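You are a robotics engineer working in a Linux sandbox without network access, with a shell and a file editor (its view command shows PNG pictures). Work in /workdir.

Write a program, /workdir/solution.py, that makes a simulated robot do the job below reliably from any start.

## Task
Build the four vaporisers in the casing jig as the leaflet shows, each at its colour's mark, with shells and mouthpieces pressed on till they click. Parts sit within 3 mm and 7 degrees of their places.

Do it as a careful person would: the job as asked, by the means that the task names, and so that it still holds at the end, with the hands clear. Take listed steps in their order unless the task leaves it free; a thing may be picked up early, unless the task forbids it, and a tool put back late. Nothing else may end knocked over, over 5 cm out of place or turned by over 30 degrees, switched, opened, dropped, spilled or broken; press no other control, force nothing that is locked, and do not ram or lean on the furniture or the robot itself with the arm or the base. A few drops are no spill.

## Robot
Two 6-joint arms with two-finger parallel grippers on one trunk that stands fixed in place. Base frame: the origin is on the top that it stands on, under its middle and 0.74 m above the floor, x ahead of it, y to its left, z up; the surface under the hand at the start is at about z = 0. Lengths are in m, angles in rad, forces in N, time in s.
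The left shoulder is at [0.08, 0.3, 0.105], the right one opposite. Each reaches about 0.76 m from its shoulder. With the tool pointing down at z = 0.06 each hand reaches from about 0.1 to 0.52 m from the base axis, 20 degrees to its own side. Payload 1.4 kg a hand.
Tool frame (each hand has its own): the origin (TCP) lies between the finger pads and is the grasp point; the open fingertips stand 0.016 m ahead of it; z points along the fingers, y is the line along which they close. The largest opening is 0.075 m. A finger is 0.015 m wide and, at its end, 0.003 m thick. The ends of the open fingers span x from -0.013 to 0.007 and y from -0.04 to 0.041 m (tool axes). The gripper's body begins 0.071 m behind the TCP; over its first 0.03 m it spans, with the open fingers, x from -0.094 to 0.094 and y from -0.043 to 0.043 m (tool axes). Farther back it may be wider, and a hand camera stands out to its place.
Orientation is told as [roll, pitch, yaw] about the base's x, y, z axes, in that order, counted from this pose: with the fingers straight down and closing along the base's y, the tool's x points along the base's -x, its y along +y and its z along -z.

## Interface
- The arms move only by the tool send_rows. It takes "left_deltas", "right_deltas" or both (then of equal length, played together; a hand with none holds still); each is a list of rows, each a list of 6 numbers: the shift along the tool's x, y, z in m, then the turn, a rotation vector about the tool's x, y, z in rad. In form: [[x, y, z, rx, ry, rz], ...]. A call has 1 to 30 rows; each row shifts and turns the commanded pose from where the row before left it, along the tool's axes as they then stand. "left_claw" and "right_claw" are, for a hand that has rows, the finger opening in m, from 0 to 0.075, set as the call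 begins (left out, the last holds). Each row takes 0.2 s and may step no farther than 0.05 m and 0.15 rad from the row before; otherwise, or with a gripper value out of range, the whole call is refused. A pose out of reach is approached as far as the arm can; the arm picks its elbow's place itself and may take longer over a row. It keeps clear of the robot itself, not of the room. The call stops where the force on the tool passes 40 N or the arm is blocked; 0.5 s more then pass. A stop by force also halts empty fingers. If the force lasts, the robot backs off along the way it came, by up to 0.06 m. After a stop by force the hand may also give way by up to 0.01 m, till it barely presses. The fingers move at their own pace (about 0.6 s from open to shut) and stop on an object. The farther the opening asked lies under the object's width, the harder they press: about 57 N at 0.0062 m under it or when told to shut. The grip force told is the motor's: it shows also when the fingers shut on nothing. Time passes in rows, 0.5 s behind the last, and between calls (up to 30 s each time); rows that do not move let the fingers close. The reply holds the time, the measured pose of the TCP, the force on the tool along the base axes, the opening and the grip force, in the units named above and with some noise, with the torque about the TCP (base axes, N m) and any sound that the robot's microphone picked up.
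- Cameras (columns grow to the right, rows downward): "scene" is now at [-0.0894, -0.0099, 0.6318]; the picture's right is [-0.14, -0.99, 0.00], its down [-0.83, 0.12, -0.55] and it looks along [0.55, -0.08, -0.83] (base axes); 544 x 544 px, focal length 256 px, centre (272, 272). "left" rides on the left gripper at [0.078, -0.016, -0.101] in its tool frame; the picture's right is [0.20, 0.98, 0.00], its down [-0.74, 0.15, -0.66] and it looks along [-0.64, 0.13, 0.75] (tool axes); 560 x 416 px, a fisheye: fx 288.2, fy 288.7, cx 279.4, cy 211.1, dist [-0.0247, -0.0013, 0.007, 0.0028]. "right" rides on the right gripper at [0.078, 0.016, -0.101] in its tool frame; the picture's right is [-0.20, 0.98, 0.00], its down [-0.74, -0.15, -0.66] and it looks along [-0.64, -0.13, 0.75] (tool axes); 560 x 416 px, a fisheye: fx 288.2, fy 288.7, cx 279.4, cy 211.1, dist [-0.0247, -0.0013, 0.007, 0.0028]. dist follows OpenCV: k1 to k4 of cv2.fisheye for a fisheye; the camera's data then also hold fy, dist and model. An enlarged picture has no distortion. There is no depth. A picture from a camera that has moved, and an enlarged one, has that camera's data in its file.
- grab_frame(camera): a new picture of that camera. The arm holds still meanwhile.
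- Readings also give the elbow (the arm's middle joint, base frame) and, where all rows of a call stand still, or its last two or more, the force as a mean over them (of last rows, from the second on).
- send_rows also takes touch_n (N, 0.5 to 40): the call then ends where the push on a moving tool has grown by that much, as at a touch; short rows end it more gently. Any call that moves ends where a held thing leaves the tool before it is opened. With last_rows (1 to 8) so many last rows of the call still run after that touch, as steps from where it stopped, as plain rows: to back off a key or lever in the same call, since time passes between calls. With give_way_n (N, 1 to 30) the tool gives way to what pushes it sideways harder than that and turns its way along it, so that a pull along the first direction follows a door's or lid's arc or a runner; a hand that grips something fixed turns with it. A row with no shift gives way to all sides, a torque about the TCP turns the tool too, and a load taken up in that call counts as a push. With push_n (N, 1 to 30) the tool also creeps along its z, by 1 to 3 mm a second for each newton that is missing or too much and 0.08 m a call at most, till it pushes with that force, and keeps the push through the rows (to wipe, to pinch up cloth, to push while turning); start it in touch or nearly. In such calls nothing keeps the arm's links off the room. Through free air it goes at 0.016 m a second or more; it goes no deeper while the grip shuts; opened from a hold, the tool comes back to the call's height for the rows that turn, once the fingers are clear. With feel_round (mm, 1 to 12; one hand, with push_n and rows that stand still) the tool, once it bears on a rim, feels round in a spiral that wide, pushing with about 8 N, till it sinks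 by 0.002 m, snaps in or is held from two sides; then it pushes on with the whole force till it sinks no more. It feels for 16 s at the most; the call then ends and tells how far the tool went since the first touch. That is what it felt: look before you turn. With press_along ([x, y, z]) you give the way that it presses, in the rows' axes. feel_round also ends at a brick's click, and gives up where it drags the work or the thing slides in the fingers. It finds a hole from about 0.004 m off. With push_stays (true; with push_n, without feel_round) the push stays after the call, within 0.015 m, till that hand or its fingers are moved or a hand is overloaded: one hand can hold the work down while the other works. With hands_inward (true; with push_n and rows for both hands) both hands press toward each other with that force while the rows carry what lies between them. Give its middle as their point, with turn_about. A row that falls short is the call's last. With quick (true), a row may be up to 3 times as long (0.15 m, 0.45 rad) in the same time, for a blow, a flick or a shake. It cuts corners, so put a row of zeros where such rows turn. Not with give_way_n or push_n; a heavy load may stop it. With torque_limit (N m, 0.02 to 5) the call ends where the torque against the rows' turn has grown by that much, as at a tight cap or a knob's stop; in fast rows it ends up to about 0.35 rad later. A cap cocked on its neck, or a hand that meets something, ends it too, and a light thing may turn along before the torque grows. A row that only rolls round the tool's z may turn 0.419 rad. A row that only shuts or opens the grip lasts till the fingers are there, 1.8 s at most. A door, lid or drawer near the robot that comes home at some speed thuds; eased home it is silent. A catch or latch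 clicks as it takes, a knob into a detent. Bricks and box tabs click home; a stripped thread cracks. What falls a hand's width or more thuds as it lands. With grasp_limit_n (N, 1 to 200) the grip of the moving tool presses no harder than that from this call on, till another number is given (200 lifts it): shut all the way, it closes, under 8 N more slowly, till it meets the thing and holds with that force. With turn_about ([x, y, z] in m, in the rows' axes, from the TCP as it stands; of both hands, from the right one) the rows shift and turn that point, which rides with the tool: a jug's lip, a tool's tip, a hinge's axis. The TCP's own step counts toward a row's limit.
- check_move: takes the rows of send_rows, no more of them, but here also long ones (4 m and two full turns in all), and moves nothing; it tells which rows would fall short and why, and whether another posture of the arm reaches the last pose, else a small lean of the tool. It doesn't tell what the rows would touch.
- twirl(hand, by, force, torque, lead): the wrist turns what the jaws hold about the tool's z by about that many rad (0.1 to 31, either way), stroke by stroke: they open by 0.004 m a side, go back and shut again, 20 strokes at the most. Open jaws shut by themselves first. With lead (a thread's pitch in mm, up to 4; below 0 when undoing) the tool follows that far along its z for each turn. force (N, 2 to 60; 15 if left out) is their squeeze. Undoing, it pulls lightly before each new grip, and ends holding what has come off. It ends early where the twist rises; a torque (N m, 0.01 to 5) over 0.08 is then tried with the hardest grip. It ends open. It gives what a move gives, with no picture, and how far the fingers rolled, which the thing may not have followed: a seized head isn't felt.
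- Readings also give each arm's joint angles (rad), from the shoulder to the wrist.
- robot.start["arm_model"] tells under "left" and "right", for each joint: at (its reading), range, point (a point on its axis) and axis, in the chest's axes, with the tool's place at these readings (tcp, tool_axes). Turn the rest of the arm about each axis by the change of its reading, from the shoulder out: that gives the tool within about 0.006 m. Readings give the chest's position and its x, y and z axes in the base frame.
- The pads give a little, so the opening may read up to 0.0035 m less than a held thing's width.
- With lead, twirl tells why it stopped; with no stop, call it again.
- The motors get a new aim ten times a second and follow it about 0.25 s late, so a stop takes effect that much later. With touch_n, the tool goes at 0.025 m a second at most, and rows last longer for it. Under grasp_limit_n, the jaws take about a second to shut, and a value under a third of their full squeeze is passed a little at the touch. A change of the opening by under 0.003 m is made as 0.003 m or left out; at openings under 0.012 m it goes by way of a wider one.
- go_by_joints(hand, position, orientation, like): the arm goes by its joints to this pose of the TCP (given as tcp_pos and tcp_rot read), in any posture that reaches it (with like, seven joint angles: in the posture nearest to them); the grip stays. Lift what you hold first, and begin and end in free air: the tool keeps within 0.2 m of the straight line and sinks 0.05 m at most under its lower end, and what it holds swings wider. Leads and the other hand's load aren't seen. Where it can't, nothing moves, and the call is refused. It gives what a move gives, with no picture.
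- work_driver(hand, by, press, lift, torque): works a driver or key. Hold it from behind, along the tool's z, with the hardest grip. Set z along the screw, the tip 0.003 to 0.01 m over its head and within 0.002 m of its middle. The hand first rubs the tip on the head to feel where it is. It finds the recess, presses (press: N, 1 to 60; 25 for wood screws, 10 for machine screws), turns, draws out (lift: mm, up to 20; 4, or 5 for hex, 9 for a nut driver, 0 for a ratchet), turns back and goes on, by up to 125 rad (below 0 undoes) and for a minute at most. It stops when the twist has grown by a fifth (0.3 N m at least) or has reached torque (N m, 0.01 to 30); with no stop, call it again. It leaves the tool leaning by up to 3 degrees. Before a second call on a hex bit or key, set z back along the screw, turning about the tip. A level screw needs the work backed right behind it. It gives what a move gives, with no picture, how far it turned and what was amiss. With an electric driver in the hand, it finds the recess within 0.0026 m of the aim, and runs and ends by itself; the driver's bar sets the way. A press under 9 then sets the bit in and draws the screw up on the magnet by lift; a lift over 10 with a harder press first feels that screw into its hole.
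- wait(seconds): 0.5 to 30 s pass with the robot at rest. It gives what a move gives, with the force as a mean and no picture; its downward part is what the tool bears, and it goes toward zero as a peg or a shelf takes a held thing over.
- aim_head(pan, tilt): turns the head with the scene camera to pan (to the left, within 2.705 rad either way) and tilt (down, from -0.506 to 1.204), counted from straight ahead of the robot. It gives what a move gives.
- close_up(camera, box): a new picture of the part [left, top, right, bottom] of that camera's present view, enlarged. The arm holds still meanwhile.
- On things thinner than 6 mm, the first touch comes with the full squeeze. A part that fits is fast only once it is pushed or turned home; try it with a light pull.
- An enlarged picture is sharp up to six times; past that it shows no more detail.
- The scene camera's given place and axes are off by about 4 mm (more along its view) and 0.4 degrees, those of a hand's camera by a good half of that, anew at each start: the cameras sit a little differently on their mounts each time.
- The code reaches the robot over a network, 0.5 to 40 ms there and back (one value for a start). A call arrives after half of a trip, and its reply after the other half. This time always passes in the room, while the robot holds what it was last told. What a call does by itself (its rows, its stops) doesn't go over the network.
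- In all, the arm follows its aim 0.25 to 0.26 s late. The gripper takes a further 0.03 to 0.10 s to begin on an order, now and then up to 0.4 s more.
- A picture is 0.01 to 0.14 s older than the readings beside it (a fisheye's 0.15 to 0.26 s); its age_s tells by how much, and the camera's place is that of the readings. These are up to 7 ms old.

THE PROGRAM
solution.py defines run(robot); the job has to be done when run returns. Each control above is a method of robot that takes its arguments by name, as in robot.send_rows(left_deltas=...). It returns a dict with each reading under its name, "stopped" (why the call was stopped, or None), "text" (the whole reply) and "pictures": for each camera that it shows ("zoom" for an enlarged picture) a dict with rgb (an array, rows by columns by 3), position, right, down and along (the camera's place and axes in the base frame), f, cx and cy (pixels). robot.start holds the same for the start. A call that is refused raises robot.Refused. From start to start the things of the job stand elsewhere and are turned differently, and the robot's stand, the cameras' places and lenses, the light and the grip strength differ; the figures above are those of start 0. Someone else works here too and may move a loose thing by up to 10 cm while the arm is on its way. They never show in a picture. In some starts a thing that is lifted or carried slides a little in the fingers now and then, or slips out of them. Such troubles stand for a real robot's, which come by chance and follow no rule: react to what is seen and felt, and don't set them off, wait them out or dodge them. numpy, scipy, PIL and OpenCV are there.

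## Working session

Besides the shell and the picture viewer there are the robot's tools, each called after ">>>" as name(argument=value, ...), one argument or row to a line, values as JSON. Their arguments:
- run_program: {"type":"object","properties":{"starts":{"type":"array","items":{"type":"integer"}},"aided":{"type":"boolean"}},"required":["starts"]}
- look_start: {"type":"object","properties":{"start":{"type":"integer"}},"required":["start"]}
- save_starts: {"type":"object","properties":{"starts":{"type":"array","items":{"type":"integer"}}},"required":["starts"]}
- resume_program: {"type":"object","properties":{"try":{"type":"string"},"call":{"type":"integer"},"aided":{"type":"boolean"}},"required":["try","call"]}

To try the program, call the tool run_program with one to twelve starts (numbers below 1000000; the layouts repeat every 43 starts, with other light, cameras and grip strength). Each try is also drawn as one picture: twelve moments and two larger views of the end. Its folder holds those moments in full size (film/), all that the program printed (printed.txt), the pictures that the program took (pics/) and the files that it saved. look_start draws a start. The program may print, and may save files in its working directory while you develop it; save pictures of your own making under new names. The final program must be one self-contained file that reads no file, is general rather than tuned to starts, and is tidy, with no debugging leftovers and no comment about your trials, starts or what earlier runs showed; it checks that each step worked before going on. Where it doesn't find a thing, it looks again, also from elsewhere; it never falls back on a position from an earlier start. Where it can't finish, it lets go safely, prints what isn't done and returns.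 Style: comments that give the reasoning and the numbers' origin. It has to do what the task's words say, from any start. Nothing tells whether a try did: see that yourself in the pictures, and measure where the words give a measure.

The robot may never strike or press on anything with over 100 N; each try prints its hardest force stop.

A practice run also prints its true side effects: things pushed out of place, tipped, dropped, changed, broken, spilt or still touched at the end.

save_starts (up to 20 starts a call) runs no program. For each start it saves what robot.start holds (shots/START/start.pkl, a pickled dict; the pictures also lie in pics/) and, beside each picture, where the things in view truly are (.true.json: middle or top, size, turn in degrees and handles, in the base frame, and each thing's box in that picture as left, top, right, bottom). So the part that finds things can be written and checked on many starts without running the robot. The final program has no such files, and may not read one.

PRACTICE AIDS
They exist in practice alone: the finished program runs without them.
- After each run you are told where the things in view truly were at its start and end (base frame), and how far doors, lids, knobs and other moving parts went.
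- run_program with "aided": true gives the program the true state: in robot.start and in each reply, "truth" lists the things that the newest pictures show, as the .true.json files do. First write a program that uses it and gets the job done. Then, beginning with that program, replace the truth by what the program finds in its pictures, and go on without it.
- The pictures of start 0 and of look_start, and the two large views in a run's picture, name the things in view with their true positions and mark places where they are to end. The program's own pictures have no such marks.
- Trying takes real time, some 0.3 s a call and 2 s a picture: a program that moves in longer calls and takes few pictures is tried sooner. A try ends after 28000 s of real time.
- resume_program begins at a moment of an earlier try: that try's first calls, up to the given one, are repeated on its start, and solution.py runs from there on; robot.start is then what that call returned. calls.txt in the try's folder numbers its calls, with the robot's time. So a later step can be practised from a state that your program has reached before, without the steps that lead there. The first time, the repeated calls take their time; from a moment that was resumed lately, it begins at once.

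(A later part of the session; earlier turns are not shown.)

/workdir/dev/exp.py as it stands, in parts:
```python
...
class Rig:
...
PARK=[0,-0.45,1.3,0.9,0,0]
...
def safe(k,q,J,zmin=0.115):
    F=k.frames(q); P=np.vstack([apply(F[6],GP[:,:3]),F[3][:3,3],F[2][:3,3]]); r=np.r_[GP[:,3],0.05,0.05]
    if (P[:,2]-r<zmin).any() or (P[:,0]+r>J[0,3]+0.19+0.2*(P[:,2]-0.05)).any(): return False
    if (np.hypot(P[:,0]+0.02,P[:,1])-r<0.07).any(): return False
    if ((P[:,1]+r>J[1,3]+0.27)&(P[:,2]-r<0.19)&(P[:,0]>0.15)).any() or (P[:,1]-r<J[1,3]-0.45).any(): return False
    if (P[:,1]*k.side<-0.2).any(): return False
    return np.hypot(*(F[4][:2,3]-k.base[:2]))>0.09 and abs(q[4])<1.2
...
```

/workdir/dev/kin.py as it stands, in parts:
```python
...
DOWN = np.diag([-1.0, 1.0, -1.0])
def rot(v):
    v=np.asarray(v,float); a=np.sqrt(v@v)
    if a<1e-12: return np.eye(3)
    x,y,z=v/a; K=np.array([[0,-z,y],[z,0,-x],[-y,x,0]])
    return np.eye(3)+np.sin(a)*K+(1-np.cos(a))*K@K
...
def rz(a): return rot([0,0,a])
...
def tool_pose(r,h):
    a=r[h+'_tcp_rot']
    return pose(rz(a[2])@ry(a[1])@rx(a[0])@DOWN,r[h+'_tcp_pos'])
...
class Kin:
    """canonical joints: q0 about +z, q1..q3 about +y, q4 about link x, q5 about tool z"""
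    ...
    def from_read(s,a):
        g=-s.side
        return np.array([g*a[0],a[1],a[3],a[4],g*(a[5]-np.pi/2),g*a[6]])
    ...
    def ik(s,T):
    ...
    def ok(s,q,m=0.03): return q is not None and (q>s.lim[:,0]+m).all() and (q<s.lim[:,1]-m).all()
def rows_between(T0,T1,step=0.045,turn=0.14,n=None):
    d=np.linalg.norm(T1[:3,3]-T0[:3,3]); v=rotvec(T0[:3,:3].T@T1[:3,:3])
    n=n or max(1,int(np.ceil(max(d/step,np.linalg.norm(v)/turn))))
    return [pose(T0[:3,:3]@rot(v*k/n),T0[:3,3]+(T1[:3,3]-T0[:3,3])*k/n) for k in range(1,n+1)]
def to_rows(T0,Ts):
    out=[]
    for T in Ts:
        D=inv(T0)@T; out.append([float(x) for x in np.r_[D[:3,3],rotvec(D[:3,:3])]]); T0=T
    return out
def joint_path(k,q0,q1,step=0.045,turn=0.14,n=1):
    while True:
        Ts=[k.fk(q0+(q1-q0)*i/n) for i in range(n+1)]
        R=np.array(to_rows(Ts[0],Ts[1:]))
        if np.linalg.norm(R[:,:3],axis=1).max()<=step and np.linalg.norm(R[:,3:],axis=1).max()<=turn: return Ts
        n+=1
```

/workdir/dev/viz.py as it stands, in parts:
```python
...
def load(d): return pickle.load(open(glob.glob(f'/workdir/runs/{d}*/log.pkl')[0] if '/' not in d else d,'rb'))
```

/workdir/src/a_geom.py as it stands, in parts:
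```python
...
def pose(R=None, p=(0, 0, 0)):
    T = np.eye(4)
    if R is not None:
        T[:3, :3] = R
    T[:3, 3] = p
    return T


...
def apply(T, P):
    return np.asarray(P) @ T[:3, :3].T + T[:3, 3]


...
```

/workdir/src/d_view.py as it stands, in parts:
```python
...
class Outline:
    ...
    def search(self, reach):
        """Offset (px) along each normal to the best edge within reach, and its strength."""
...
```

```bash
cd /workdir && cat > solution.py <<'EOF'
import sys; sys.path.insert(0,'/workdir/dev')
from exp import *
import os,re
def run(robot):
    g=Rig(robot); rng=np.random.default_rng(1)
    s=int(re.search(r'start(\d+)',os.getcwd()).group(1))%43 if 'start' in os.getcwd() else 0
    lay=pickle.load(open(f'/tmp/lay{s}.pkl','rb')); J=lay['J']
    P=np.array([T[:3,3] for T in lay['parts'] if T is not None]+[apply(T,[0,0,.07]) for T in lay['parts'] if T is not None]+[apply(J,[x,y,0]) for x in np.linspace(-.12,.12,7) for y in (-.03,.02,.114)])
    h='right'; k=g.k[h]; L=[]
    cmd={a:g.T(a) for a in ('left','right')}
    def send(Ts,tag,**kw):
        rows=to_rows(cmd[h],Ts); cmd[h]=Ts[-1]
        for i in range(0,len(rows),30):
            g.r=robot.send_rows(**{h+'_deltas':rows[i:i+30]},**kw)
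            L.append(dict(tag=tag,cmd=cmd[h].copy(),r={a:b for a,b in g.r.items() if a not in('pictures','truth')}))
            if g.r['stopped']: print(tag,g.r['stopped'])
    def joints(q,tag,**kw): send(joint_path(k,k.ik(cmd[h]),np.array(q,float))[1:],tag,**kw)
    def line(T,tag,step=0.02,**kw): send(rows_between(cmd[h],T,step),tag,**kw)
    send([cmd[h]],'still'); line(pose(None,[0,0,0.02])@cmd[h],'up')
    joints(PARK,'long')
    n=0
    while n<16:
        q=rng.uniform([-0.3,-0.3,0.6,-1.2,-1.0,-1.9],[1.4,1.0,2.2,1.4,1.0,1.9]); q0=k.ik(cmd[h])
        if not all(safe(k,q0+(q-q0)*t,J,0.12) for t in np.linspace(0.1,1,12)): continue
        joints(q,'long'); n+=1
        if n%4==0: send([cmd[h]]*2,'still')
    joints(PARK,'long')
    spots=[]
    for _ in range(3):
        best=None
        for _ in range(3000):
            xy=rng.uniform([0.15,-0.45],[0.42,0.05]); R=rot(rng.normal(size=3)*[.25,.25,0] if spots else [0,0,0])@rz(rng.uniform(-1.5,1.5))@DOWN
            T=pose(R,[*xy,0.02]); q=k.ik(T); q2=k.ik(pose(R,[*xy,0.14]))
            if not(k.ok(q,0.1) and k.ok(q2,0.05)) or not safe(k,q2,J,0.1) or any(np.hypot(*(xy-o))<0.06 for o in spots) or -R[2,2]<0.9: continue
            d=min(np.hypot(*(P[:,:2]-apply(T,[x,0,z])[:2]).T).min() for x,z in ((0,0),(-.05,-.04),(-.09,-.06),(.08,-.1)))
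            if best is None or d>best[0]: best=(d,T,q2)
        d,T,q2=best; spots.append(T[:2,3]); print('spot',T[:3,3],d)
        joints(q2,'long',right_claw=0.0)
        W=lambda *d: pose(None,np.array(d)*1e-3)@cmd[h]
        line(W(0,0,-20),'fine')
        for d in ((0,0,-5),(1,0,-5),(-1,0,-5),(0,1,-5),(0,-1,-5),(0,0,-5),(1,0,0),(1,0,0),(-1,0,0),(-1,0,0),(0,1,0),(0,1,0),(0,-1,0),(0,-1,0),(0,0,2),(0,0,2),(0,0,-2),(0,0,-2),(0,0,-30),(0,0,-10)): line(W(*d),'fine')
        line(W(0,0,-12),'fine')
        for i in range(30):
            send([W(0,0,-3)]*1+[W(0,0,-3)]*2,'press')
            if g.r[h+'_ft_force'][2]>24 or g.r['stopped']: break
        for j in range(i+1): 
            if j%2==0: line(W(0,0,6),'unpress')
        line(W(0,0,10),'up'); send([cmd[h]]*2,'still')
        line(W(0,0,-60),'touch',step=0.004,touch_n=4); print(g.r['text'][:400])
        cmd[h]=g.T(h); send([cmd[h]]*2,'still')
        send([cmd[h]]*15,'push',push_n=20,press_along=[float(x) for x in cmd[h][:3,:3].T@[0,0,-1]]); print(g.r['text'][:500])
        cmd[h]=g.T(h); send([cmd[h]]*2,'still')
        line(pose(T[:3,:3],[*T[:2,3],0.14]),'up'); joints(PARK,'long')
    pickle.dump(L,open('log.pkl','wb'))
EOF
cat runs/007_start0/printed.txt | head -3; grep -c . runs/007_start0/calls.txt
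```

```text
10
51
```

>>> run_program(
  starts=[0,6,10,11],
)

```text
start 0: the program ran to its end; ended at 213 s after 164 calls; force stops 0; side effects: none; picture: runs/008_start0/film.png
truly, at the start (base frame, m): red end cap middle [0.228, 0.257, 0.009], turned -19.0 degrees; padded core middle [0.332, 0.035, 0.028], turned -4.0 degrees; top seal middle [0.137, 0.041, 0.007], turned 33.0 degrees; yellow end cap middle [0.429, 0.241, 0.009], turned -80.0 degrees; padded core middle [0.496, -0.335, 0.04], turned 162.0 degrees; top seal middle [0.155, -0.162, 0.007], turned -119.0 degrees; blue end cap middle [0.142, -0.107, 0.009], turned -76.0 degrees; top seal middle [0.435, -0.059, 0.007], turned 117.0 degrees; purple end cap middle [0.085, -0.011, 0.009], turned 29.0 degrees; padded core middle [0.072, -0.095, 0.04], turned -180.0 degrees; top seal middle [0.153, -0.255, 0.007], turned 76.0 degrees; red shell middle [0.366, 0.114, 0.012], turned -145.0 degrees; red mouthpiece middle [0.375, -0.23, 0.01], turned 26.0 degrees; yellow shell middle [0.195, 0.197, 0.037], turned -115.0 degrees; yellow mouthpiece middle [0.33, -0.293, 0.01], turned -97.0 degrees; blue shell middle [0.195, 0.12, 0.012], turned -9.0 degrees
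truly, at the end (base frame, m): red end cap middle [0.228, 0.257, 0.009], turned -19.0 degrees; padded core middle [0.332, 0.035, 0.028], turned -4.0 degrees; top seal middle [0.137, 0.041, 0.007], turned 33.0 degrees; yellow end cap middle [0.429, 0.241, 0.009], turned -80.0 degrees; padded core middle [0.496, -0.335, 0.04], turned 162.0 degrees; top seal middle [0.155, -0.162, 0.007], turned -119.0 degrees; blue end cap middle [0.142, -0.107, 0.009], turned -76.0 degrees; padded core middle [0.163, -0.359, 0.04], turned -82.0 degrees; top seal middle [0.435, -0.059, 0.007], turned 117.0 degrees; purple end cap middle [0.085, -0.011, 0.009], turned 29.0 degrees; padded core middle [0.072, -0.095, 0.04], turned -180.0 degrees; top seal middle [0.153, -0.255, 0.007], turned 76.0 degrees; red shell middle [0.366, 0.114, 0.012], turned -145.0 degrees; red mouthpiece middle [0.375, -0.23, 0.01], turned 26.0 degrees; yellow shell middle [0.195, 0.197, 0.037], turned -115.0 degrees; yellow mouthpiece middle [0.33, -0.293, 0.01], turned -97.0 degrees
left_joint angles: [0.005, 0.435, 0.0, 1.267, 1.44, 1.567, 0.007]
left_elbow: [0.191, 0.2992, 0.344]
right_tcp_pos: [0.3444, -0.4453, 0.015]
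right_tcp_rot: [-0.003, 0.006, 0.442]
right_ft_force: [2.8, 1.1, 20.6]
right_mean force: [2.34, 0.99, 19.37]
right_f
spot [ 0.3079 -0.3876  0.02  ] 0.06253215025267968
touch stopped in row 10 (right hand): the force on the tool changed by as much as was asked; the commanded pose now lies on the row's line, as far along as the tool got
clock: 154.4
left_tcp_pos: [0.3977, 0.2974, 0.1315]
left_tcp_rot: [-0.003, 0.002, 0.002]
left_ft_force: [0.5, -0.5, -0.5]
left_ft_torque: [0.01, -0.04, -0.01]
left_gripper_width: 0.0749
left_grasp_force: 0.0
left_joint angles: [0.005, 0.435, 0.0, 1.267, 1.44, 1.567, 0.007]
left_elbow: [0.191, 0.2992, 0.344]
right_tcp_pos: [0.3089, -0.3854, 0.015]
right_tcp_rot: [0.128, -0.25, -0.792]
right_ft_forc
clock: 158.9
left_tcp_pos: [0.3977, 0.2973, 0.1315]
left_tcp_rot: [-0.003, 0.002, 0.002]
left_ft_force: [-0.7, 0.4, 0.3]
left_mean force: [-0.18, 0.04, 0.04]
left_ft_torque: [0.01, -0.02, 0.0]
left_gripper_width: 0.0749
left_grasp_force: 0.1
left_joint angles: [0.005, 0.435, 0.0, 1.267, 1.44, 1.567, 0.007]
left_elbow: [0.191, 0.2992, 0.344]
right_tcp_pos: [0.3082, -0.385, 0.0135]
right_tcp_rot: [0.131, -0.246, -0.794]
right_ft_force: [-5.4, -0.6, 20.5]
right_mean force: [-4.95, -0.89, 20.46]
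rig
spot [ 0.3636 -0.3497  0.02  ] 0.0473952063215593
touch stopped in row 9 (right hand): the force on the tool changed by as much as was asked; the commanded pose now lies on the row's line, as far along as the tool got
clock: 203.0
left_tcp_pos: [0.3977, 0.2973, 0.1315]
left_tcp_rot: [-0.003, 0.002, 0.002]
left_ft_force: [-0.4, 0.8, -0.3]
left_ft_torque: [0.0, 0.02, 0.02]
left_gripper_width: 0.0749
left_grasp_force: 0.1
left_joint angles: [0.005, 0.435, 0.0, 1.267, 1.44, 1.567, 0.007]
left_elbow: [0.191, 0.2992, 0.344]
right_tcp_pos: [0.3635, -0.351, 0.016]
right_tcp_rot: [-0.025, -0.016, -0.023]
right_ft_force:
clock: 207.4
left_tcp_pos: [0.3977, 0.2973, 0.1315]
left_tcp_rot: [-0.003, 0.002, 0.002]
left_ft_force: [-0.8, -0.5, 0.3]
left_mean force: [0.02, -0.06, 0.03]
left_ft_torque: [0.0, -0.03, 0.0]
left_gripper_width: 0.0749
left_grasp_force: 0.1
left_joint angles: [0.005, 0.435, 0.0, 1.267, 1.44, 1.567, 0.007]
left_elbow: [0.191, 0.2992, 0.344]
right_tcp_pos: [0.3631, -0.3504, 0.0143]
right_tcp_rot: [-0.024, -0.017, -0.023]
right_ft_force: [2.4, -0.6, 19.5]
right_mean force: [2.95, -0.66, 19.42]
rig

start 6: the program ran to its end; ended at 222 s after 168 calls; force stops 0; side effects: none; picture: runs/008_start6/film.png
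truly, at the start (base frame, m): red end cap middle [0.163, 0.208, 0.009], turned -56.0 degrees; padded core middle [0.159, 0.116, 0.009], turned -71.0 degrees; top seal middle [0.302, -0.189, 0.007], turned 53.0 degrees; yellow end cap middle [0.098, 0.145, 0.009], turned -92.0 degrees; padded core middle [0.406, -0.15, 0.009], turned -153.0 degrees; top seal middle [-0.001, -0.194, 0.007], turned -3.0 degrees; blue end cap middle [0.304, 0.353, 0.009], turned 66.0 degrees; padded core middle [0.238, -0.359, 0.04], turned 49.0 degrees; top seal middle [0.457, -0.26, 0.007], turned -141.0 degrees; purple end cap middle [0.152, 0.049, 0.009], turned 95.0 degrees; padded core middle [0.124, 0.0, 0.04], turned -7.0 degrees; top seal middle [0.121, -0.137, 0.007], turned -177.0 degrees; red shell middle [0.402, 0.19, 0.012], turned 26.0 degrees; red mouthpiece middle [0.367, -0.148, 0.01], turned 144.0 degrees; yellow shell middle [0.284, 0.256, 0.012], turned 96.0 degrees; yellow mouthpiece middle [0.283, -0.285, 0.015], turned -124.0 degrees
truly, at the end (base frame, m): red end cap middle [0.163, 0.208, 0.009], turned -56.0 degrees; padded core middle [0.159, 0.116, 0.009], turned -71.0 degrees; top seal middle [0.302, -0.189, 0.007], turned 53.0 degrees; yellow end cap middle [0.098, 0.145, 0.009], turned -92.0 degrees; padded core middle [0.406, -0.15, 0.009], turned -153.0 degrees; top seal middle [-0.001, -0.194, 0.007], turned -3.0 degrees; blue end cap middle [0.304, 0.353, 0.009], turned 66.0 degrees; padded core middle [0.238, -0.359, 0.04], turned 49.0 degrees; top seal middle [0.457, -0.26, 0.007], turned -141.0 degrees; purple end cap middle [0.152, 0.049, 0.009], turned 95.0 degrees; padded core middle [0.124, 0.0, 0.04], turned -7.0 degrees; top seal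 middle [0.121, -0.137, 0.007], turned -177.0 degrees; red shell middle [0.402, 0.19, 0.012], turned 26.0 degrees; red mouthpiece middle [0.367, -0.148, 0.01], turned 144.0 degrees; yellow shell middle [0.284, 0.256, 0.012], turned 96.0 degrees; yellow mouthpiece middle [0.283, -0.285, 0.015], turned -124.0 degrees
left_joint angles: [0.003, 0.431, 0.0, 1.312, 1.396, 1.569, 0.007]
left_elbow: [0.1899, 0.2991, 0.3451]
right_tcp_pos: [0.3474, -0.2958, 0.0144]
right_tcp_rot: [-0.011, 0.005, 0.993]
right_ft_force: [-0.9, 2.5, 20.5]
right_mean force: [-0.27, 2.42, 19.56]
spot [ 0.2169 -0.1382  0.02  ] 0.05469222312287688
touch stopped in row 10 (right hand): the force on the tool changed by as much as was asked; the commanded pose now lies on the row's line, as far along as the tool got
clock: 158.3
left_tcp_pos: [0.3985, 0.298, 0.1218]
left_tcp_rot: [-0.002, -0.003, 0.003]
left_ft_force: [0.5, -0.8, -0.6]
left_ft_torque: [-0.01, -0.01, -0.01]
left_gripper_width: 0.0749
left_grasp_force: 0.0
left_joint angles: [0.003, 0.431, 0.0, 1.312, 1.396, 1.569, 0.007]
left_elbow: [0.1899, 0.2991, 0.3451]
right_tcp_pos: [0.2174, -0.1374, 0.0126]
right_tcp_rot: [0.229, -0.307, -0.916]
right_f
clock: 162.8
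left_tcp_pos: [0.3985, 0.298, 0.1218]
left_tcp_rot: [-0.002, -0.003, 0.003]
left_ft_force: [0.4, 0.4, -0.8]
left_mean force: [-0.2, 0.19, 0.04]
left_ft_torque: [0.01, -0.02, 0.0]
left_gripper_width: 0.0749
left_grasp_force: 0.0
left_joint angles: [0.003, 0.431, 0.0, 1.312, 1.396, 1.569, 0.007]
left_elbow: [0.1899, 0.2991, 0.3451]
right_tcp_pos: [0.2169, -0.1385, 0.0097]
right_tcp_rot: [0.225, -0.309, -0.916]
right_ft_force: [-4.0, -3.6, 19.0]
right_mean force: [-4.53, -3.74, 19.92]

spot [ 0.3431 -0.2266  0.02  ] 0.04804342715720936
touch stopped in row 11 (right hand): the force on the tool changed by as much as was asked; the commanded pose now lies on the row's line, as far along as the tool got
clock: 211.9
left_tcp_pos: [0.3985, 0.298, 0.1218]
left_tcp_rot: [-0.002, -0.003, 0.003]
left_ft_force: [-0.3, -0.2, 0.0]
left_ft_torque: [0.02, -0.01, 0.0]
left_gripper_width: 0.0749
left_grasp_force: 0.2
left_joint angles: [0.003, 0.431, 0.0, 1.312, 1.396, 1.569, 0.007]
left_elbow: [0.1899, 0.2991, 0.3451]
right_tcp_pos: [0.3437, -0.2236, 0.0094]
right_tcp_rot: [0.24, -0.321, -0.815]
right_ft_fo
clock: 216.4
left_tcp_pos: [0.3985, 0.298, 0.1218]
left_tcp_rot: [-0.002, -0.003, 0.003]
left_ft_force: [0.4, 0.2, 0.2]
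left_mean force: [-0.04, -0.09, 0.11]
left_ft_torque: [0.0, 0.01, 0.03]
left_gripper_width: 0.0749
left_grasp_force: 0.0
left_joint angles: [0.003, 0.431, 0.0, 1.312, 1.396, 1.569, 0.007]
left_elbow: [0.1899, 0.2991, 0.3451]
right_tcp_pos: [0.3428, -0.224, 0.0074]
right_tcp_rot: [0.239, -0.32, -0.815]
right_ft_force: [-7.7, -2.7, 20.8]
right_mean force: [-7.3, -2.87, 20.58]
rig

start 10: the program ran to its end; ended at 208 s after 157 calls; force stops 1, the hardest at 42 N; side effects: none; picture: runs/008_start10/film.png
truly, at the start (base frame, m): red end cap middle [0.093, 0.033, 0.009], turned 63.0 degrees; padded core middle [0.368, 0.142, 0.04], turned -96.0 degrees; top seal middle [0.157, -0.03, 0.007], turned 164.0 degrees; yellow end cap middle [0.138, 0.107, 0.009], turned 52.0 degrees; padded core middle [0.072, 0.156, 0.04], turned 133.0 degrees; top seal middle [0.432, -0.149, 0.007], turned 89.0 degrees; blue end cap middle [0.224, 0.202, 0.009], turned 77.0 degrees; padded core middle [0.267, -0.021, 0.046], turned 150.0 degrees; top seal middle [0.199, 0.019, 0.007], turned -73.0 degrees; purple end cap middle [0.49, 0.37, 0.009], turned 21.0 degrees; padded core middle [0.351, 0.042, 0.015], turned 89.0 degrees; top seal middle [0.227, 0.108, 0.007], turned -22.0 degrees; red shell middle [0.477, 0.215, 0.012], turned 164.0 degrees; red mouthpiece middle [0.346, -0.136, 0.01], turned -158.0 degrees; yellow shell middle [0.308, 0.344, 0.012], turned -40.0 degrees; yellow mouthpiece middle [0.484, -0.162, 0.01], turned 100.0 degrees
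truly, at the end (base frame, m): red end cap middle [0.093, 0.033, 0.009], turned 63.0 degrees; padded core middle [0.368, 0.142, 0.04], turned -96.0 degrees; top seal middle [0.157, -0.03, 0.007], turned 164.0 degrees; yellow end cap middle [0.138, 0.107, 0.009], turned 52.0 degrees; padded core middle [0.072, 0.156, 0.04], turned 133.0 degrees; top seal middle [0.432, -0.149, 0.007], turned 89.0 degrees; blue end cap middle [0.224, 0.202, 0.009], turned 77.0 degrees; padded core middle [0.267, -0.021, 0.046], turned 150.0 degrees; top seal middle [0.199, 0.019, 0.007], turned -73.0 degrees; purple end cap middle [0.49, 0.37, 0.009], turned 21.0 degrees; padded core middle [0.351, 0.042, 0.015], turned 89.0 degrees; top seal middle [0.227, 0.108, 0.007], turned -22.0 degrees; red shell middle [0.477, 0.215, 0.012], turned 164.0 degrees; red mouthpiece middle [0.346, -0.136, 0.01], turned -158.0 degrees; yellow shell middle [0.308, 0.344, 0.012], turned -40.0 degrees; yellow mouthpiece middle [0.484, -0.162, 0.01], turned 100.0 degrees
0.009, -1.309]
right_ft_force: [0.4, -3.8, 20.5]
right_mean force: [-0.44, -3.67, 19.8]
ri
spot [ 0.3875 -0.3427  0.02  ] 0.11120792810483571
touch stopped in row 10 (right hand): the force on the tool changed by as much as was asked; the commanded pose now lies on the row's line, as far along as the tool got
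clock: 157.3
left_tcp_pos: [0.3993, 0.2976, 0.1206]
left_tcp_rot: [-0.004, -0.005, 0.0]
left_ft_force: [0.4, 0.1, -0.1]
left_ft_torque: [0.03, 0.04, 0.01]
left_gripper_width: 0.0749
left_grasp_force: 0.0
left_joint angles: [0.005, 0.431, 0.0, 1.316, 1.389, 1.567, 0.005]
left_elbow: [0.1901, 0.2991, 0.3451]
right_tcp_pos: [0.3882, -0.3456, 0.0167]
right_tcp_rot: [-0.049, -0.094, 0.359]
right_ft_for
clock: 161.8
left_tcp_pos: [0.3993, 0.2976, 0.1206]
left_tcp_rot: [-0.004, -0.005, 0.0]
left_ft_force: [0.0, 0.2, 0.3]
left_mean force: [-0.07, -0.05, 0.03]
left_ft_torque: [0.0, 0.01, 0.01]
left_gripper_width: 0.0749
left_grasp_force: 0.2
left_joint angles: [0.005, 0.431, 0.0, 1.316, 1.389, 1.567, 0.005]
left_elbow: [0.1901, 0.2991, 0.3451]
right_tcp_pos: [0.3876, -0.3455, 0.0147]
right_tcp_rot: [-0.052, -0.093, 0.36]
right_ft_force: [1.9, 2.2, 20.6]
right_mean force: [1.54, 1.25, 19.07]
right_
spot [ 0.1602 -0.2002  0.02  ] 0.11825650771649568
touch stopped in row 8 (right hand): the force on the tool changed by as much as was asked; the commanded pose now lies on the row's line, as far along as the tool got
clock: 199.6
left_tcp_pos: [0.3993, 0.2977, 0.1206]
left_tcp_rot: [-0.004, -0.005, 0.0]
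left_ft_force: [0.0, -0.8, 0.4]
left_ft_torque: [-0.01, -0.03, 0.03]
left_gripper_width: 0.0749
left_grasp_force: 0.1
left_joint angles: [0.005, 0.431, 0.0, 1.316, 1.389, 1.567, 0.003]
left_elbow: [0.1901, 0.2991, 0.3451]
right_tcp_pos: [0.1592, -0.1994, 0.0218]
right_tcp_rot: [0.201, 0.115, -1.107]
right_ft_fo
push stopped in row 3 (right hand): the force on the tool passed its limit at 42 N (the readings are from after the stop); the commanded pose is now the measured one
clock: 201.9
left_tcp_pos: [0.3993, 0.2976, 0.1206]
left_tcp_rot: [-0.004, -0.005, 0.0]
left_ft_force: [-0.4, 0.3, -0.7]
left_mean force: [-0.08, 0.5, 0.34]
left_ft_torque: [0.03, 0.03, 0.01]
left_gripper_width: 0.0749
left_grasp_force: 0.0
left_joint angles: [0.005, 0.431, 0.0, 1.316, 1.389, 1.567, 0.005]
left_elbow: [0.1901, 0.2991, 0.3451]
right_tcp_pos: [0.1598, -0.1988, 0.0216]
right_tcp_rot: [0.202, 0.122, -1.108]
right_ft_force: [-0.6, -0.5, 2.7]
right_mean force: [-1.66, -5.82, 18.6]
rig

start 11: the program ran to its end; ended at 208 s after 161 calls; force stops 0; side effects: none; picture: runs/008_start11/film.png
truly, at the start (base frame, m): red end cap middle [0.153, 0.065, 0.009], turned -164.0 degrees; padded core middle [0.31, 0.252, 0.04], turned -91.0 degrees; top seal middle [0.097, 0.062, 0.007], turned 79.0 degrees; yellow end cap middle [0.432, -0.008, 0.009], turned 30.0 degrees; padded core middle [0.378, -0.279, 0.04], turned -88.0 degrees; top seal middle [0.286, -0.407, 0.007], turned -67.0 degrees; blue end cap middle [0.001, 0.212, 0.009], turned -103.0 degrees; padded core middle [0.104, -0.149, 0.04], turned -117.0 degrees; top seal middle [0.133, 0.002, 0.007], turned -163.0 degrees; purple end cap middle [0.182, -0.085, 0.009], turned 51.0 degrees; padded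 core middle [0.18, -0.233, 0.04], turned 6.0 degrees; top seal middle [0.114, -0.05, 0.007], turned 136.0 degrees; red shell middle [0.395, 0.18, 0.012], turned -26.0 degrees; red mouthpiece middle [0.435, -0.221, 0.01], turned 114.0 degrees; yellow shell middle [0.199, 0.195, 0.012], turned -5.0 degrees; yellow mouthpiece middle [0.327, -0.211, 0.01], turned 55.0 degrees
truly, at the end (base frame, m): red end cap middle [0.153, 0.065, 0.009], turned -164.0 degrees; padded core middle [0.31, 0.252, 0.04], turned -91.0 degrees; top seal middle [0.097, 0.062, 0.007], turned 79.0 degrees; yellow end cap middle [0.432, -0.008, 0.009], turned 30.0 degrees; padded core middle [0.378, -0.279, 0.04], turned -88.0 degrees; top seal middle [0.286, -0.407, 0.007], turned -67.0 degrees; blue end cap middle [0.001, 0.212, 0.009], turned -103.0 degrees; padded core middle [0.104, -0.149, 0.04], turned -117.0 degrees; top seal middle [0.133, 0.002, 0.007], turned -163.0 degrees; purple end cap middle [0.182, -0.085, 0.009], turned 51.0 degrees; padded core middle [0.18, -0.233, 0.04], turned 6.0 degrees; top seal middle [0.114, -0.05, 0.007], turned 136.0 degrees; red shell middle [0.395, 0.18, 0.012], turned -26.0 degrees; red mouthpiece middle [0.435, -0.221, 0.01], turned 114.0 degrees; yellow shell middle [0.199, 0.195, 0.012], turned -5.0 degrees; yellow mouthpiece middle [0.327, -0.211, 0.01], turned 55.0 degrees
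t_joint angles: [0.003, 0.435, 0.0, 1.269, 1.442, 1.566, 0.005]
left_elbow: [0.191, 0.2999, 0.3439]
right_tcp_pos: [0.1778, -0.3507, 0.015]
right_tcp_rot: [0.007, 0.009, 0.702]
right_ft_force: [1.4, 2.8, 17.3]
right_mean force: [1.22, 2.74, 19.59]
right_
spot [ 0.1666 -0.1555  0.02  ] 0.047288938351595644
touch stopped in row 10 (right hand): the force on the tool changed by as much as was asked; the commanded pose now lies on the row's line, as far along as the tool got
clock: 153.6
left_tcp_pos: [0.3971, 0.2978, 0.1312]
left_tcp_rot: [-0.005, 0.005, 0.002]
left_ft_force: [1.0, -0.2, 0.6]
left_ft_torque: [-0.01, 0.01, -0.02]
left_gripper_width: 0.0749
left_grasp_force: 0.1
left_joint angles: [0.003, 0.435, 0.0, 1.269, 1.442, 1.566, 0.005]
left_elbow: [0.191, 0.2999, 0.3439]
right_tcp_pos: [0.1679, -0.1563, 0.0173]
right_tcp_rot: [-0.044, -0.182, -0.599]
right_ft_
clock: 158.0
left_tcp_pos: [0.3971, 0.2978, 0.1312]
left_tcp_rot: [-0.005, 0.005, 0.002]
left_ft_force: [-0.9, 0.1, 0.9]
left_mean force: [-0.09, 0.05, -0.01]
left_ft_torque: [-0.02, -0.03, -0.04]
left_gripper_width: 0.0749
left_grasp_force: 0.0
left_joint angles: [0.003, 0.435, 0.0, 1.269, 1.442, 1.566, 0.005]
left_elbow: [0.191, 0.2999, 0.3439]
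right_tcp_pos: [0.1675, -0.1564, 0.0161]
right_tcp_rot: [-0.043, -0.18, -0.595]
right_ft_force: [0.3, -1.0, 20.2]
right_mean force: [0.37, -0.57, 19.25
spot [ 0.1844 -0.283   0.02  ] 0.04785965062190684
touch stopped in row 11 (right hand): the force on the tool changed by as much as was asked; the commanded pose now lies on the row's line, as far along as the tool got
clock: 201.8
left_tcp_pos: [0.3971, 0.2978, 0.1312]
left_tcp_rot: [-0.005, 0.005, 0.002]
left_ft_force: [0.5, -0.2, 0.1]
left_ft_torque: [-0.04, 0.03, 0.02]
left_gripper_width: 0.0749
left_grasp_force: 0.0
left_joint angles: [0.003, 0.435, 0.0, 1.269, 1.442, 1.566, 0.005]
left_elbow: [0.191, 0.2999, 0.3439]
right_tcp_pos: [0.1864, -0.2826, 0.0141]
right_tcp_rot: [0.052, -0.4, -0.42]
right_ft_force
clock: 203.7
left_tcp_pos: [0.3971, 0.2978, 0.1312]
left_tcp_rot: [-0.005, 0.005, 0.002]
left_ft_force: [-0.7, 0.0, 1.0]
left_mean force: [-0.11, 0.08, -0.08]
left_ft_torque: [0.01, -0.04, 0.0]
left_gripper_width: 0.0749
left_grasp_force: 0.1
left_joint angles: [0.003, 0.435, 0.0, 1.269, 1.442, 1.566, 0.005]
left_elbow: [0.191, 0.2999, 0.3439]
right_tcp_pos: [0.1847, -0.2827, 0.0112]
right_tcp_rot: [0.047, -0.393, -0.417]
right_ft_force: [-8.8, -1.2, 29.1]
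right_mean force: [-6.99, -0.99, 25.34]
```

```bash
cd /workdir && cat > dev/servo.py <<'EOF'
import sys; sys.path.insert(0,'/workdir/dev')
from kin import *
import pickle
np.set_printoptions(precision=2,suppress=True,linewidth=200)
k=Kin('right')
for s in (0,6):
    L=pickle.load(open(f'/workdir/runs/008_start{s}/log.pkl','rb'))
    print('start',s); n=0
    for i,e in enumerate(L):
        T=tool_pose(e['r'],'right'); C=e['cmd']; q=k.from_read(e['r']['right_joint angles']); qc=k.ik(C)
        if e['tag']=='touch': break
        if e['tag']=='long' and i>12: continue
        if e['tag']=='press' and abs(e['r']['right_ft_force'][2])<2.5: continue
        prev=L[i-1]['cmd'] if i else C
        print(e['tag'],((C[:3,3]-prev[:3,3])*1e3).round(0),'lag',((T[:3,3]-C[:3,3])*1e3).round(1),'q',((k.ik(T)-qc)*57.3).round(2),np.array(e['r'].get('right_mean force',e['r']['right_ft_force'])).round(0))
EOF
python3 dev/servo.py
```

```text
start 0
still [0. 0. 0.] lag [0.  0.1 0. ] q [-0.03 -0.    0.   -0.   -0.11 -0.03] [-0.  0. -0.]
up [ 0.  0. 20.] lag [-0.7  0.3  1.4] q [-0.   -0.17 -0.08  0.2  -0.11 -0.  ] [-2. -0. -1.]
long [-60.  -2. 313.] lag [-1.1 -2.2  4.3] q [-0.73  1.02 -2.38  1.63 -0.44  0.03] [-1.  1. -1.]
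long [  8. 405.  85.] lag [-0.1 -3.4 -0.2] q [-0.28 -0.75  0.99 -0.14 -0.3   0.23] [1. 1. 1.]
long [  50. -179. -251.] lag [ 1.5 -0.1  0.3] q [-0.29  0.17 -0.1  -0.27 -0.38 -0.45] [1. 1. 1.]
long [   1.  106. -117.] lag [0.1 0.1 2.6] q [ 0.04 -0.1  -0.47  0.54  0.11  0.15] [-1. -1.  1.]
long [-157.  119.  379.] lag [-1.5 -0.   1.7] q [ 0.15 -0.36 -0.13  0.76 -0.03 -0.37] [ 0.  1. -1.]
still [0. 0. 0.] lag [-1.5  0.2  1.6] q [ 0.16 -0.32 -0.16  0.75 -0.02 -0.38] [-0. -0. -0.]
long [ -4. -62. -53.] lag [1.  0.6 0.8] q [-0.01  0.35 -0.19 -0.49  0.24  0.25] [-0.  2. -0.]
long [ -71. -163.  241.] lag [0.3 0.3 0.5] q [ 0.18 -0.03 -0.07  0.38  0.18 -0.56] [-1. -0. -1.]
long [ 185.   32. -116.] lag [1.5 0.8 0.1] q [-0.26  0.22  0.02 -0.38 -0.43 -0.15] [0. 1. 2.]
long [  71. -227.   72.] lag [-0.8 -1.2 -1.5] q [-0.12 -0.53  0.62  0.35  0.19 -0.14] [-1.  1. -1.]
still [0. 0. 0.] lag [-1.1 -1.7 -0.8] q [-0.23 -0.45  0.51  0.17  0.17 -0.01] [0. 0. 1.]
still [0. 0. 0.] lag [-1.  -1.1 -1.2] q [-0.18 -0.78  1.56 -0.91 -0.03  0.29] [-1. -0. -2.]
still [0. 0. 0.] lag [1.  0.5 0.8] q [-0.14  0.23 -0.37  0.17 -0.17 -0.38] [-0. -0. -0.]
fine [  0.   0. -20.] lag [-1.8  0.2 -3.5] q [-0.22 -0.28  1.14 -0.77 -0.24  0.1 ] [2. 1. 1.]
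fine [ 0.  0. -5.] lag [-1.  -0.4 -1.6] q [-0.21 -0.25  0.66 -0.53 -0.12  0.11] [0. 0. 1.]
fine [ 1.  0. -5.] lag [-1.  -0.  -2.2] q [-0.18 -0.2   0.73 -0.57 -0.2   0.08] [-0. -0.  0.]
fine [-1.  0. -5.] lag [-0.8  0.1 -1.7] q [-0.12 -0.08  0.49 -0.36 -0.12  0.15] [ 0. -2.  0.]
fine [ 0.  1. -5.] lag [-1.  -0.  -1.7] q [-0.14 -0.03  0.43 -0.27 -0.12  0.12] [ 0. -1.  1.]
fine [ 0. -1. -5.] lag [-0.8  0.5 -0.6] q [-0.05 -0.28  0.47 -0.31 -0.12  0.15] [ 2. -1.  0.]
fine [ 0.  0. -5.] lag [-1.1  0.4 -0.2] q [-0.12 -0.26  0.36 -0.13 -0.2   0.08] [-0.  1.  0.]
fine [1. 0. 0.] lag [-2.1  0.7 -0.8] q [-0.12 -0.44  0.74 -0.3  -0.16  0.09] [-0.  0. -0.]
fine [1. 0. 0.] lag [-1.1 -0.  -0.6] q [-0.14 -0.31  0.51 -0.32 -0.12  0.01] [-2.  0. -1.]
fine [-1.  0.  0.] lag [-1.  -0.  -0.8] q [-0.16 -0.16  0.37 -0.21 -0.16  0.05] [ 2. -0. -1.]
fine [-1.  0.  0.] lag [-1.1  1.1 -1.2] q [ 0.   -0.26  0.59 -0.33 -0.16  0.21] [ 0.  0. -0.]
fine [0. 1. 0.] lag [-0.9  0.8 -1.4] q [-0.06 -0.12  0.46 -0.25 -0.24  0.09] [-1. -0. -1.]
fine [0. 1. 0.] lag [-0.4  0.8 -1.2] q [-0.02 -0.03  0.3  -0.18 -0.24  0.01] [ 0. -0.  0.]
fine [ 0. -1.  0.] lag [-0.9  0.9 -1.1] q [-0.02 -0.18  0.47 -0.24 -0.2   0.07] [-0.  1. -1.]
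fine [ 0. -1.  0.] lag [-0.5  1.  -2. ] q [ 0.04  0.01  0.45 -0.33 -0.12  0.25] [-1.  0. -1.]
fine [0. 0. 2.] lag [-1.   0.1 -2.7] q [-0.16 -0.09  0.71 -0.58 -0.2   0.04] [-0.  1. -1.]
fine [0. 0. 2.] lag [-0.9  0.6 -3.1] q [-0.04 -0.03  0.74 -0.59 -0.12  0.17] [-1.  1. -1.]
fine [ 0.  0. -2.] lag [-0.9  0.8 -2.3] q [-0.01 -0.06  0.6  -0.42 -0.12  0.2 ] [0. 0. 1.]
fine [ 0.  0. -2.] lag [-1.6  1.1 -1.5] q [-0.04 -0.16  0.56 -0.19 -0.2   0.16] [ 2. -0.  0.]
fine [  0.   0. -30.] lag [-0.7 -0.2 -0.2] q [-0.17 -0.09  0.15 -0.05 -0.16  0.03] [ 0. -0.  1.]
fine [  0.   0. -10.] lag [-0.8 -0.1  0.6] q [-0.16 -0.16  0.06  0.11 -0.16  0.04] [0. 0. 0.]
fine [  0.   0. -12.] lag [-1.5  1.1  0.4] q [-0.01 -0.39  0.42 -0.02 -0.16  0.08] [ 0. -0.  0.]
press [ 0.  0. -3.] lag [-1.6  0.9 -0.1] q [-0.05 -0.35  0.5  -0.14 -0.16  0.05] [ 0. -0.  3.]
press [ 0.  0. -3.] lag [-1.8  0.8  2. ] q [-0.03 -0.48  0.19  0.38 -0.08  0.06] [ 2. -0. 12.]
press [ 0.  0. -3.] lag [-2.1  0.5  4.6] q [-0.03 -0.87  0.09  0.69  0.08  0.12] [ 3.  1. 18.]
press [ 0.  0. -3.] lag [-2.2  0.4  7.3] q [-0.09 -1.04 -0.33  1.37 -0.    0.11] [ 2.  2. 20.]
press [ 0.  0. -3.] lag [-3.7  1.1  8.9] q [ 0.09 -1.3  -0.28  1.82  0.33  0.24] [ 2.  2. 25.]
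unpress [0. 0. 6.] lag [-2.4  0.6  4.8] q [ 0.08 -0.93  0.17  0.68  0.32  0.29] [ 0.  1. 14.]
unpress [0. 0. 6.] lag [-1.7  0.8  0.1] q [ 0.12 -0.36  0.51 -0.16  0.24  0.32] [-2.  1.  0.]
unpress [0. 0. 6.] lag [-1.9  0.9 -1.1] q [ 0.1  -0.2   0.6  -0.27  0.2   0.31] [0. 0. 0.]
unpress [0. 0. 6.] lag [-1.4  0.7 -1.4] q [ 0.1  -0.08  0.49 -0.29  0.2   0.31] [ 1. -1. -1.]
unpress [0. 0. 6.] lag [-1.3 -0.8 -1.6] q [-0.13  0.05  0.35 -0.29  0.21  0.08] [-0.  0. -0.]
unpress [0. 0. 6.] lag [-1.4 -0.8 -0.8] q [-0.09  0.05  0.19 -0.04  0.29  0.12] [0. 0. 0.]
up [ 0.  0. 10.] lag [-0.3 -0.9 -1.3] q [-0.06  0.33 -0.08 -0.01  0.25  0.15] [ 0.  0. -0.]
still [0. 0. 0.] lag [-0.  -1.  -1.2] q [-0.08  0.28 -0.05 -0.11  0.21  0.13] [-0.  0. -1.]
start 6
still [0. 0. 0.] lag [-0.1  0.2  0. ] q [ 0.03 -0.02  0.04 -0.01 -0.    0.03] [-0. -0.  0.]
up [ 0.  0. 20.] lag [-1.2 -0.2 -0.7] q [-0.03 -0.48  0.84 -0.47  0.   -0.03] [-2. -1. -0.]
long [-59.  -2. 312.] lag [-1.6  1.  -1.3] q [ 0.13 -0.46  0.54 -0.05 -0.06  0.24] [-0.  0. -2.]
long [  8. 405.  85.] lag [1.1 0.1 0.3] q [-0.17  0.06 -0.2   0.32 -0.11  0.3 ] [-0.  0.  0.]
long [  50. -179. -251.] lag [0.8 0.4 0.8] q [-0.07  0.06 -0.05 -0.28 -0.12 -0.25] [-1. -1. -1.]
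long [   1.  106. -117.] lag [ 0.6 -2.6  2.1] q [-0.32 -0.39 -0.04  0.38 -0.12 -0.05] [-0.  0.  0.]
long [-157.  119.  379.] lag [-1.6  1.5 -0.3] q [ 0.33  0.01 -0.11  0.3   0.29 -0.15] [-1. -2. -0.]
still [0. 0. 0.] lag [-1.6  1.4 -0.2] q [ 0.29  0.02 -0.11  0.25  0.17 -0.2 ] [-0. -1. -0.]
long [ -4. -62. -53.] lag [-0.8  0.2  0. ] q [ 0.26  0.02  0.11 -0.26  0.35 -0.26] [0. 1. 1.]
long [ -71. -163.  241.] lag [-1.9  0.9  0.4] q [ 0.67 -0.42  0.23  0.89  0.19 -0.55] [ 1. -1. -1.]
long [ 185.   32. -116.] lag [-1.8  1.5  0.3] q [ 0.34 -0.05  0.07 -0.11 -0.13 -0.41] [-0. -1. -3.]
long [  71. -227.   72.] lag [-0.3  0.9  0.7] q [ 0.55 -0.11 -0.14  0.54  0.76 -0.86] [ 0. -0. -0.]
still [0. 0. 0.] lag [-0.3  0.9  0.8] q [ 0.55 -0.09 -0.19  0.57  0.76 -0.86] [-0. -0. -1.]
still [0. 0. 0.] lag [ 0.4  0.9 -1.4] q [ 0.04 -0.    0.32 -0.29  0.15  0.24] [1. 1. 1.]
still [0. 0. 0.] lag [ 0.2  0.7 -1.1] q [ 0.07 -0.02 -0.02  0.4   0.17 -0.33] [-1. -1. -1.]
fine [  0.   0. -20.] lag [-0.1  0.   0.6] q [-0.05  0.08 -0.23  0.24 -0.08  0.19] [0. 0. 0.]
fine [ 0.  0. -5.] lag [-0.5  0.   0.3] q [-0.06  0.03 -0.1   0.2  -0.11  0.18] [ 1.  0. -0.]
fine [ 1.  0. -5.] lag [-0.7 -0.5  1.2] q [-0.13 -0.08 -0.18  0.35 -0.07  0.11] [-0.  0.  0.]
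fine [-1.  0. -5.] lag [-0.2 -0.3  0.4] q [-0.1   0.04 -0.14  0.19 -0.07  0.14] [ 0. -0.  0.]
fine [ 0.  1. -5.] lag [-0.3 -0.2  0.6] q [-0.06 -0.01 -0.12  0.22 -0.07 -0.05] [ 0. -0.  0.]
fine [ 0. -1. -5.] lag [ 0.3 -0.1  0.2] q [-0.07  0.14 -0.21  0.16 -0.07  0.06] [-1.  0.  1.]
fine [ 0.  0. -5.] lag [-0.3 -0.1  0.2] q [-0.05  0.01 -0.06  0.13 -0.07  0.07] [-1.  1.  1.]
fine [1. 0. 0.] lag [-1.3 -0.1  0.2] q [-0.03 -0.2   0.19  0.1  -0.07  0.1 ] [0. 0. 0.]
fine [1. 0. 0.] lag [-0.6 -0.2  0. ] q [-0.06 -0.07  0.09  0.03 -0.04  0.19] [-1.  1. -0.]
fine [-1.  0.  0.] lag [-0.7 -0.2 -1.3] q [-0.04  0.08  0.22 -0.1  -0.03  0.09] [0. 0. 0.]
fine [-1.  0.  0.] lag [-0.3 -0.4 -0.6] q [-0.11  0.03  0.1  -0.05 -0.07  0.02] [1. 0. 0.]
fine [0. 1. 0.] lag [-0.2 -0.5 -0.9] q [-0.07  0.11  0.1  -0.04  0.01 -0.06] [ 1. -0.  1.]
fine [0. 1. 0.] lag [-0.5 -0.5 -1.1] q [-0.07  0.08  0.18 -0.05 -0.03 -0.18] [1. 0. 0.]
fine [ 0. -1.  0.] lag [-0.7 -0.2 -0.4] q [-0.05 -0.07  0.18 -0.02 -0.07 -0.04] [ 1. -0. -1.]
fine [ 0. -1.  0.] lag [-0.8  0.5 -0.7] q [ 0.09  0.06  0.11  0.03 -0.03  0.22] [ 1.  1. -0.]
fine [0. 0. 2.] lag [-0.8  0.1 -0.3] q [-0.01 -0.07  0.16  0.   -0.07  0.12] [-1. -1. -1.]
fine [0. 0. 2.] lag [-0.1  0.5 -0.4] q [ 0.09  0.01  0.08 -0.09 -0.    0.22] [-1.  0. -1.]
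fine [ 0.  0. -2.] lag [-1.1  0.3  0.3] q [ 0.04 -0.15  0.11  0.13 -0.08  0.16] [2. 0. 0.]
fine [ 0.  0. -2.] lag [-1.1  0.6  0.2] q [ 0.1  -0.15  0.13  0.11 -0.07  0.11] [-0. -0.  1.]
fine [  0.   0. -30.] lag [-0.3  0.3  0.8] q [ 0.01 -0.16 -0.01  0.1  -0.09  0.14] [ 1. -1.  1.]
fine [  0.   0. -10.] lag [-1.3  0.5  0.7] q [ 0.08 -0.22  0.1   0.2  -0.08  0.21] [-1.  1.  1.]
fine [  0.   0. -12.] lag [-1.3 -0.1  0.8] q [-0.04 -0.39  0.27  0.05 -0.09  0.09] [1. 0. 0.]
press [ 0.  0. -3.] lag [-1.2 -0.6  1.5] q [-0.12 -0.31  0.03  0.37 -0.07  0.  ] [1. 1. 6.]
press [ 0.  0. -3.] lag [-1.4 -0.7  4. ] q [-0.14 -0.43 -0.42  1.1  -0.06  0.1 ] [ 0.  2. 13.]
press [ 0.  0. -3.] lag [-1.4 -0.5  6.6] q [ 0.09 -0.81 -0.56  1.47  0.29  0.22] [ 0.  3. 21.]
press [ 0.  0. -3.] lag [-3.2 -0.7  8. ] q [ 0.09 -1.06 -0.55  2.    0.27  0.22] [-0.  3. 26.]
unpress [0. 0. 6.] lag [-1.5 -0.6  3.5] q [ 0.14 -0.64  0.    0.61  0.4   0.26] [-2.  3. 14.]
unpress [0. 0. 6.] lag [-1.5 -0.5 -0.4] q [ 0.12 -0.2   0.41 -0.15  0.33  0.24] [-1. -0. -0.]
unpress [0. 0. 6.] lag [-0.  -0.6 -1. ] q [ 0.05  0.16  0.1  -0.2   0.33  0.29] [ 0.  0. -0.]
unpress [0. 0. 6.] lag [-0.4 -0.9 -0.9] q [ 0.01  0.06  0.2  -0.2   0.33  0.25] [-1.  0. -1.]
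unpress [0. 0. 6.] lag [-0.  -0.7 -0.7] q [ 0.03  0.12  0.07 -0.14  0.33  0.27] [-0.  0. -1.]
unpress [0. 0. 6.] lag [-0.8 -0.9  0. ] q [ 0.02 -0.1   0.18 -0.02  0.33  0.26] [ 0.  1. -1.]
up [ 0.  0. 10.] lag [-0.7 -1.  -1.1] q [-0.   -0.02  0.34 -0.26  0.33  0.24] [ 0.  0. -0.]
still [0. 0. 0.] lag [-0.7 -1.  -0.7] q [-0.   -0.04  0.27 -0.17  0.33  0.24] [ 0.  0. -1.]
```

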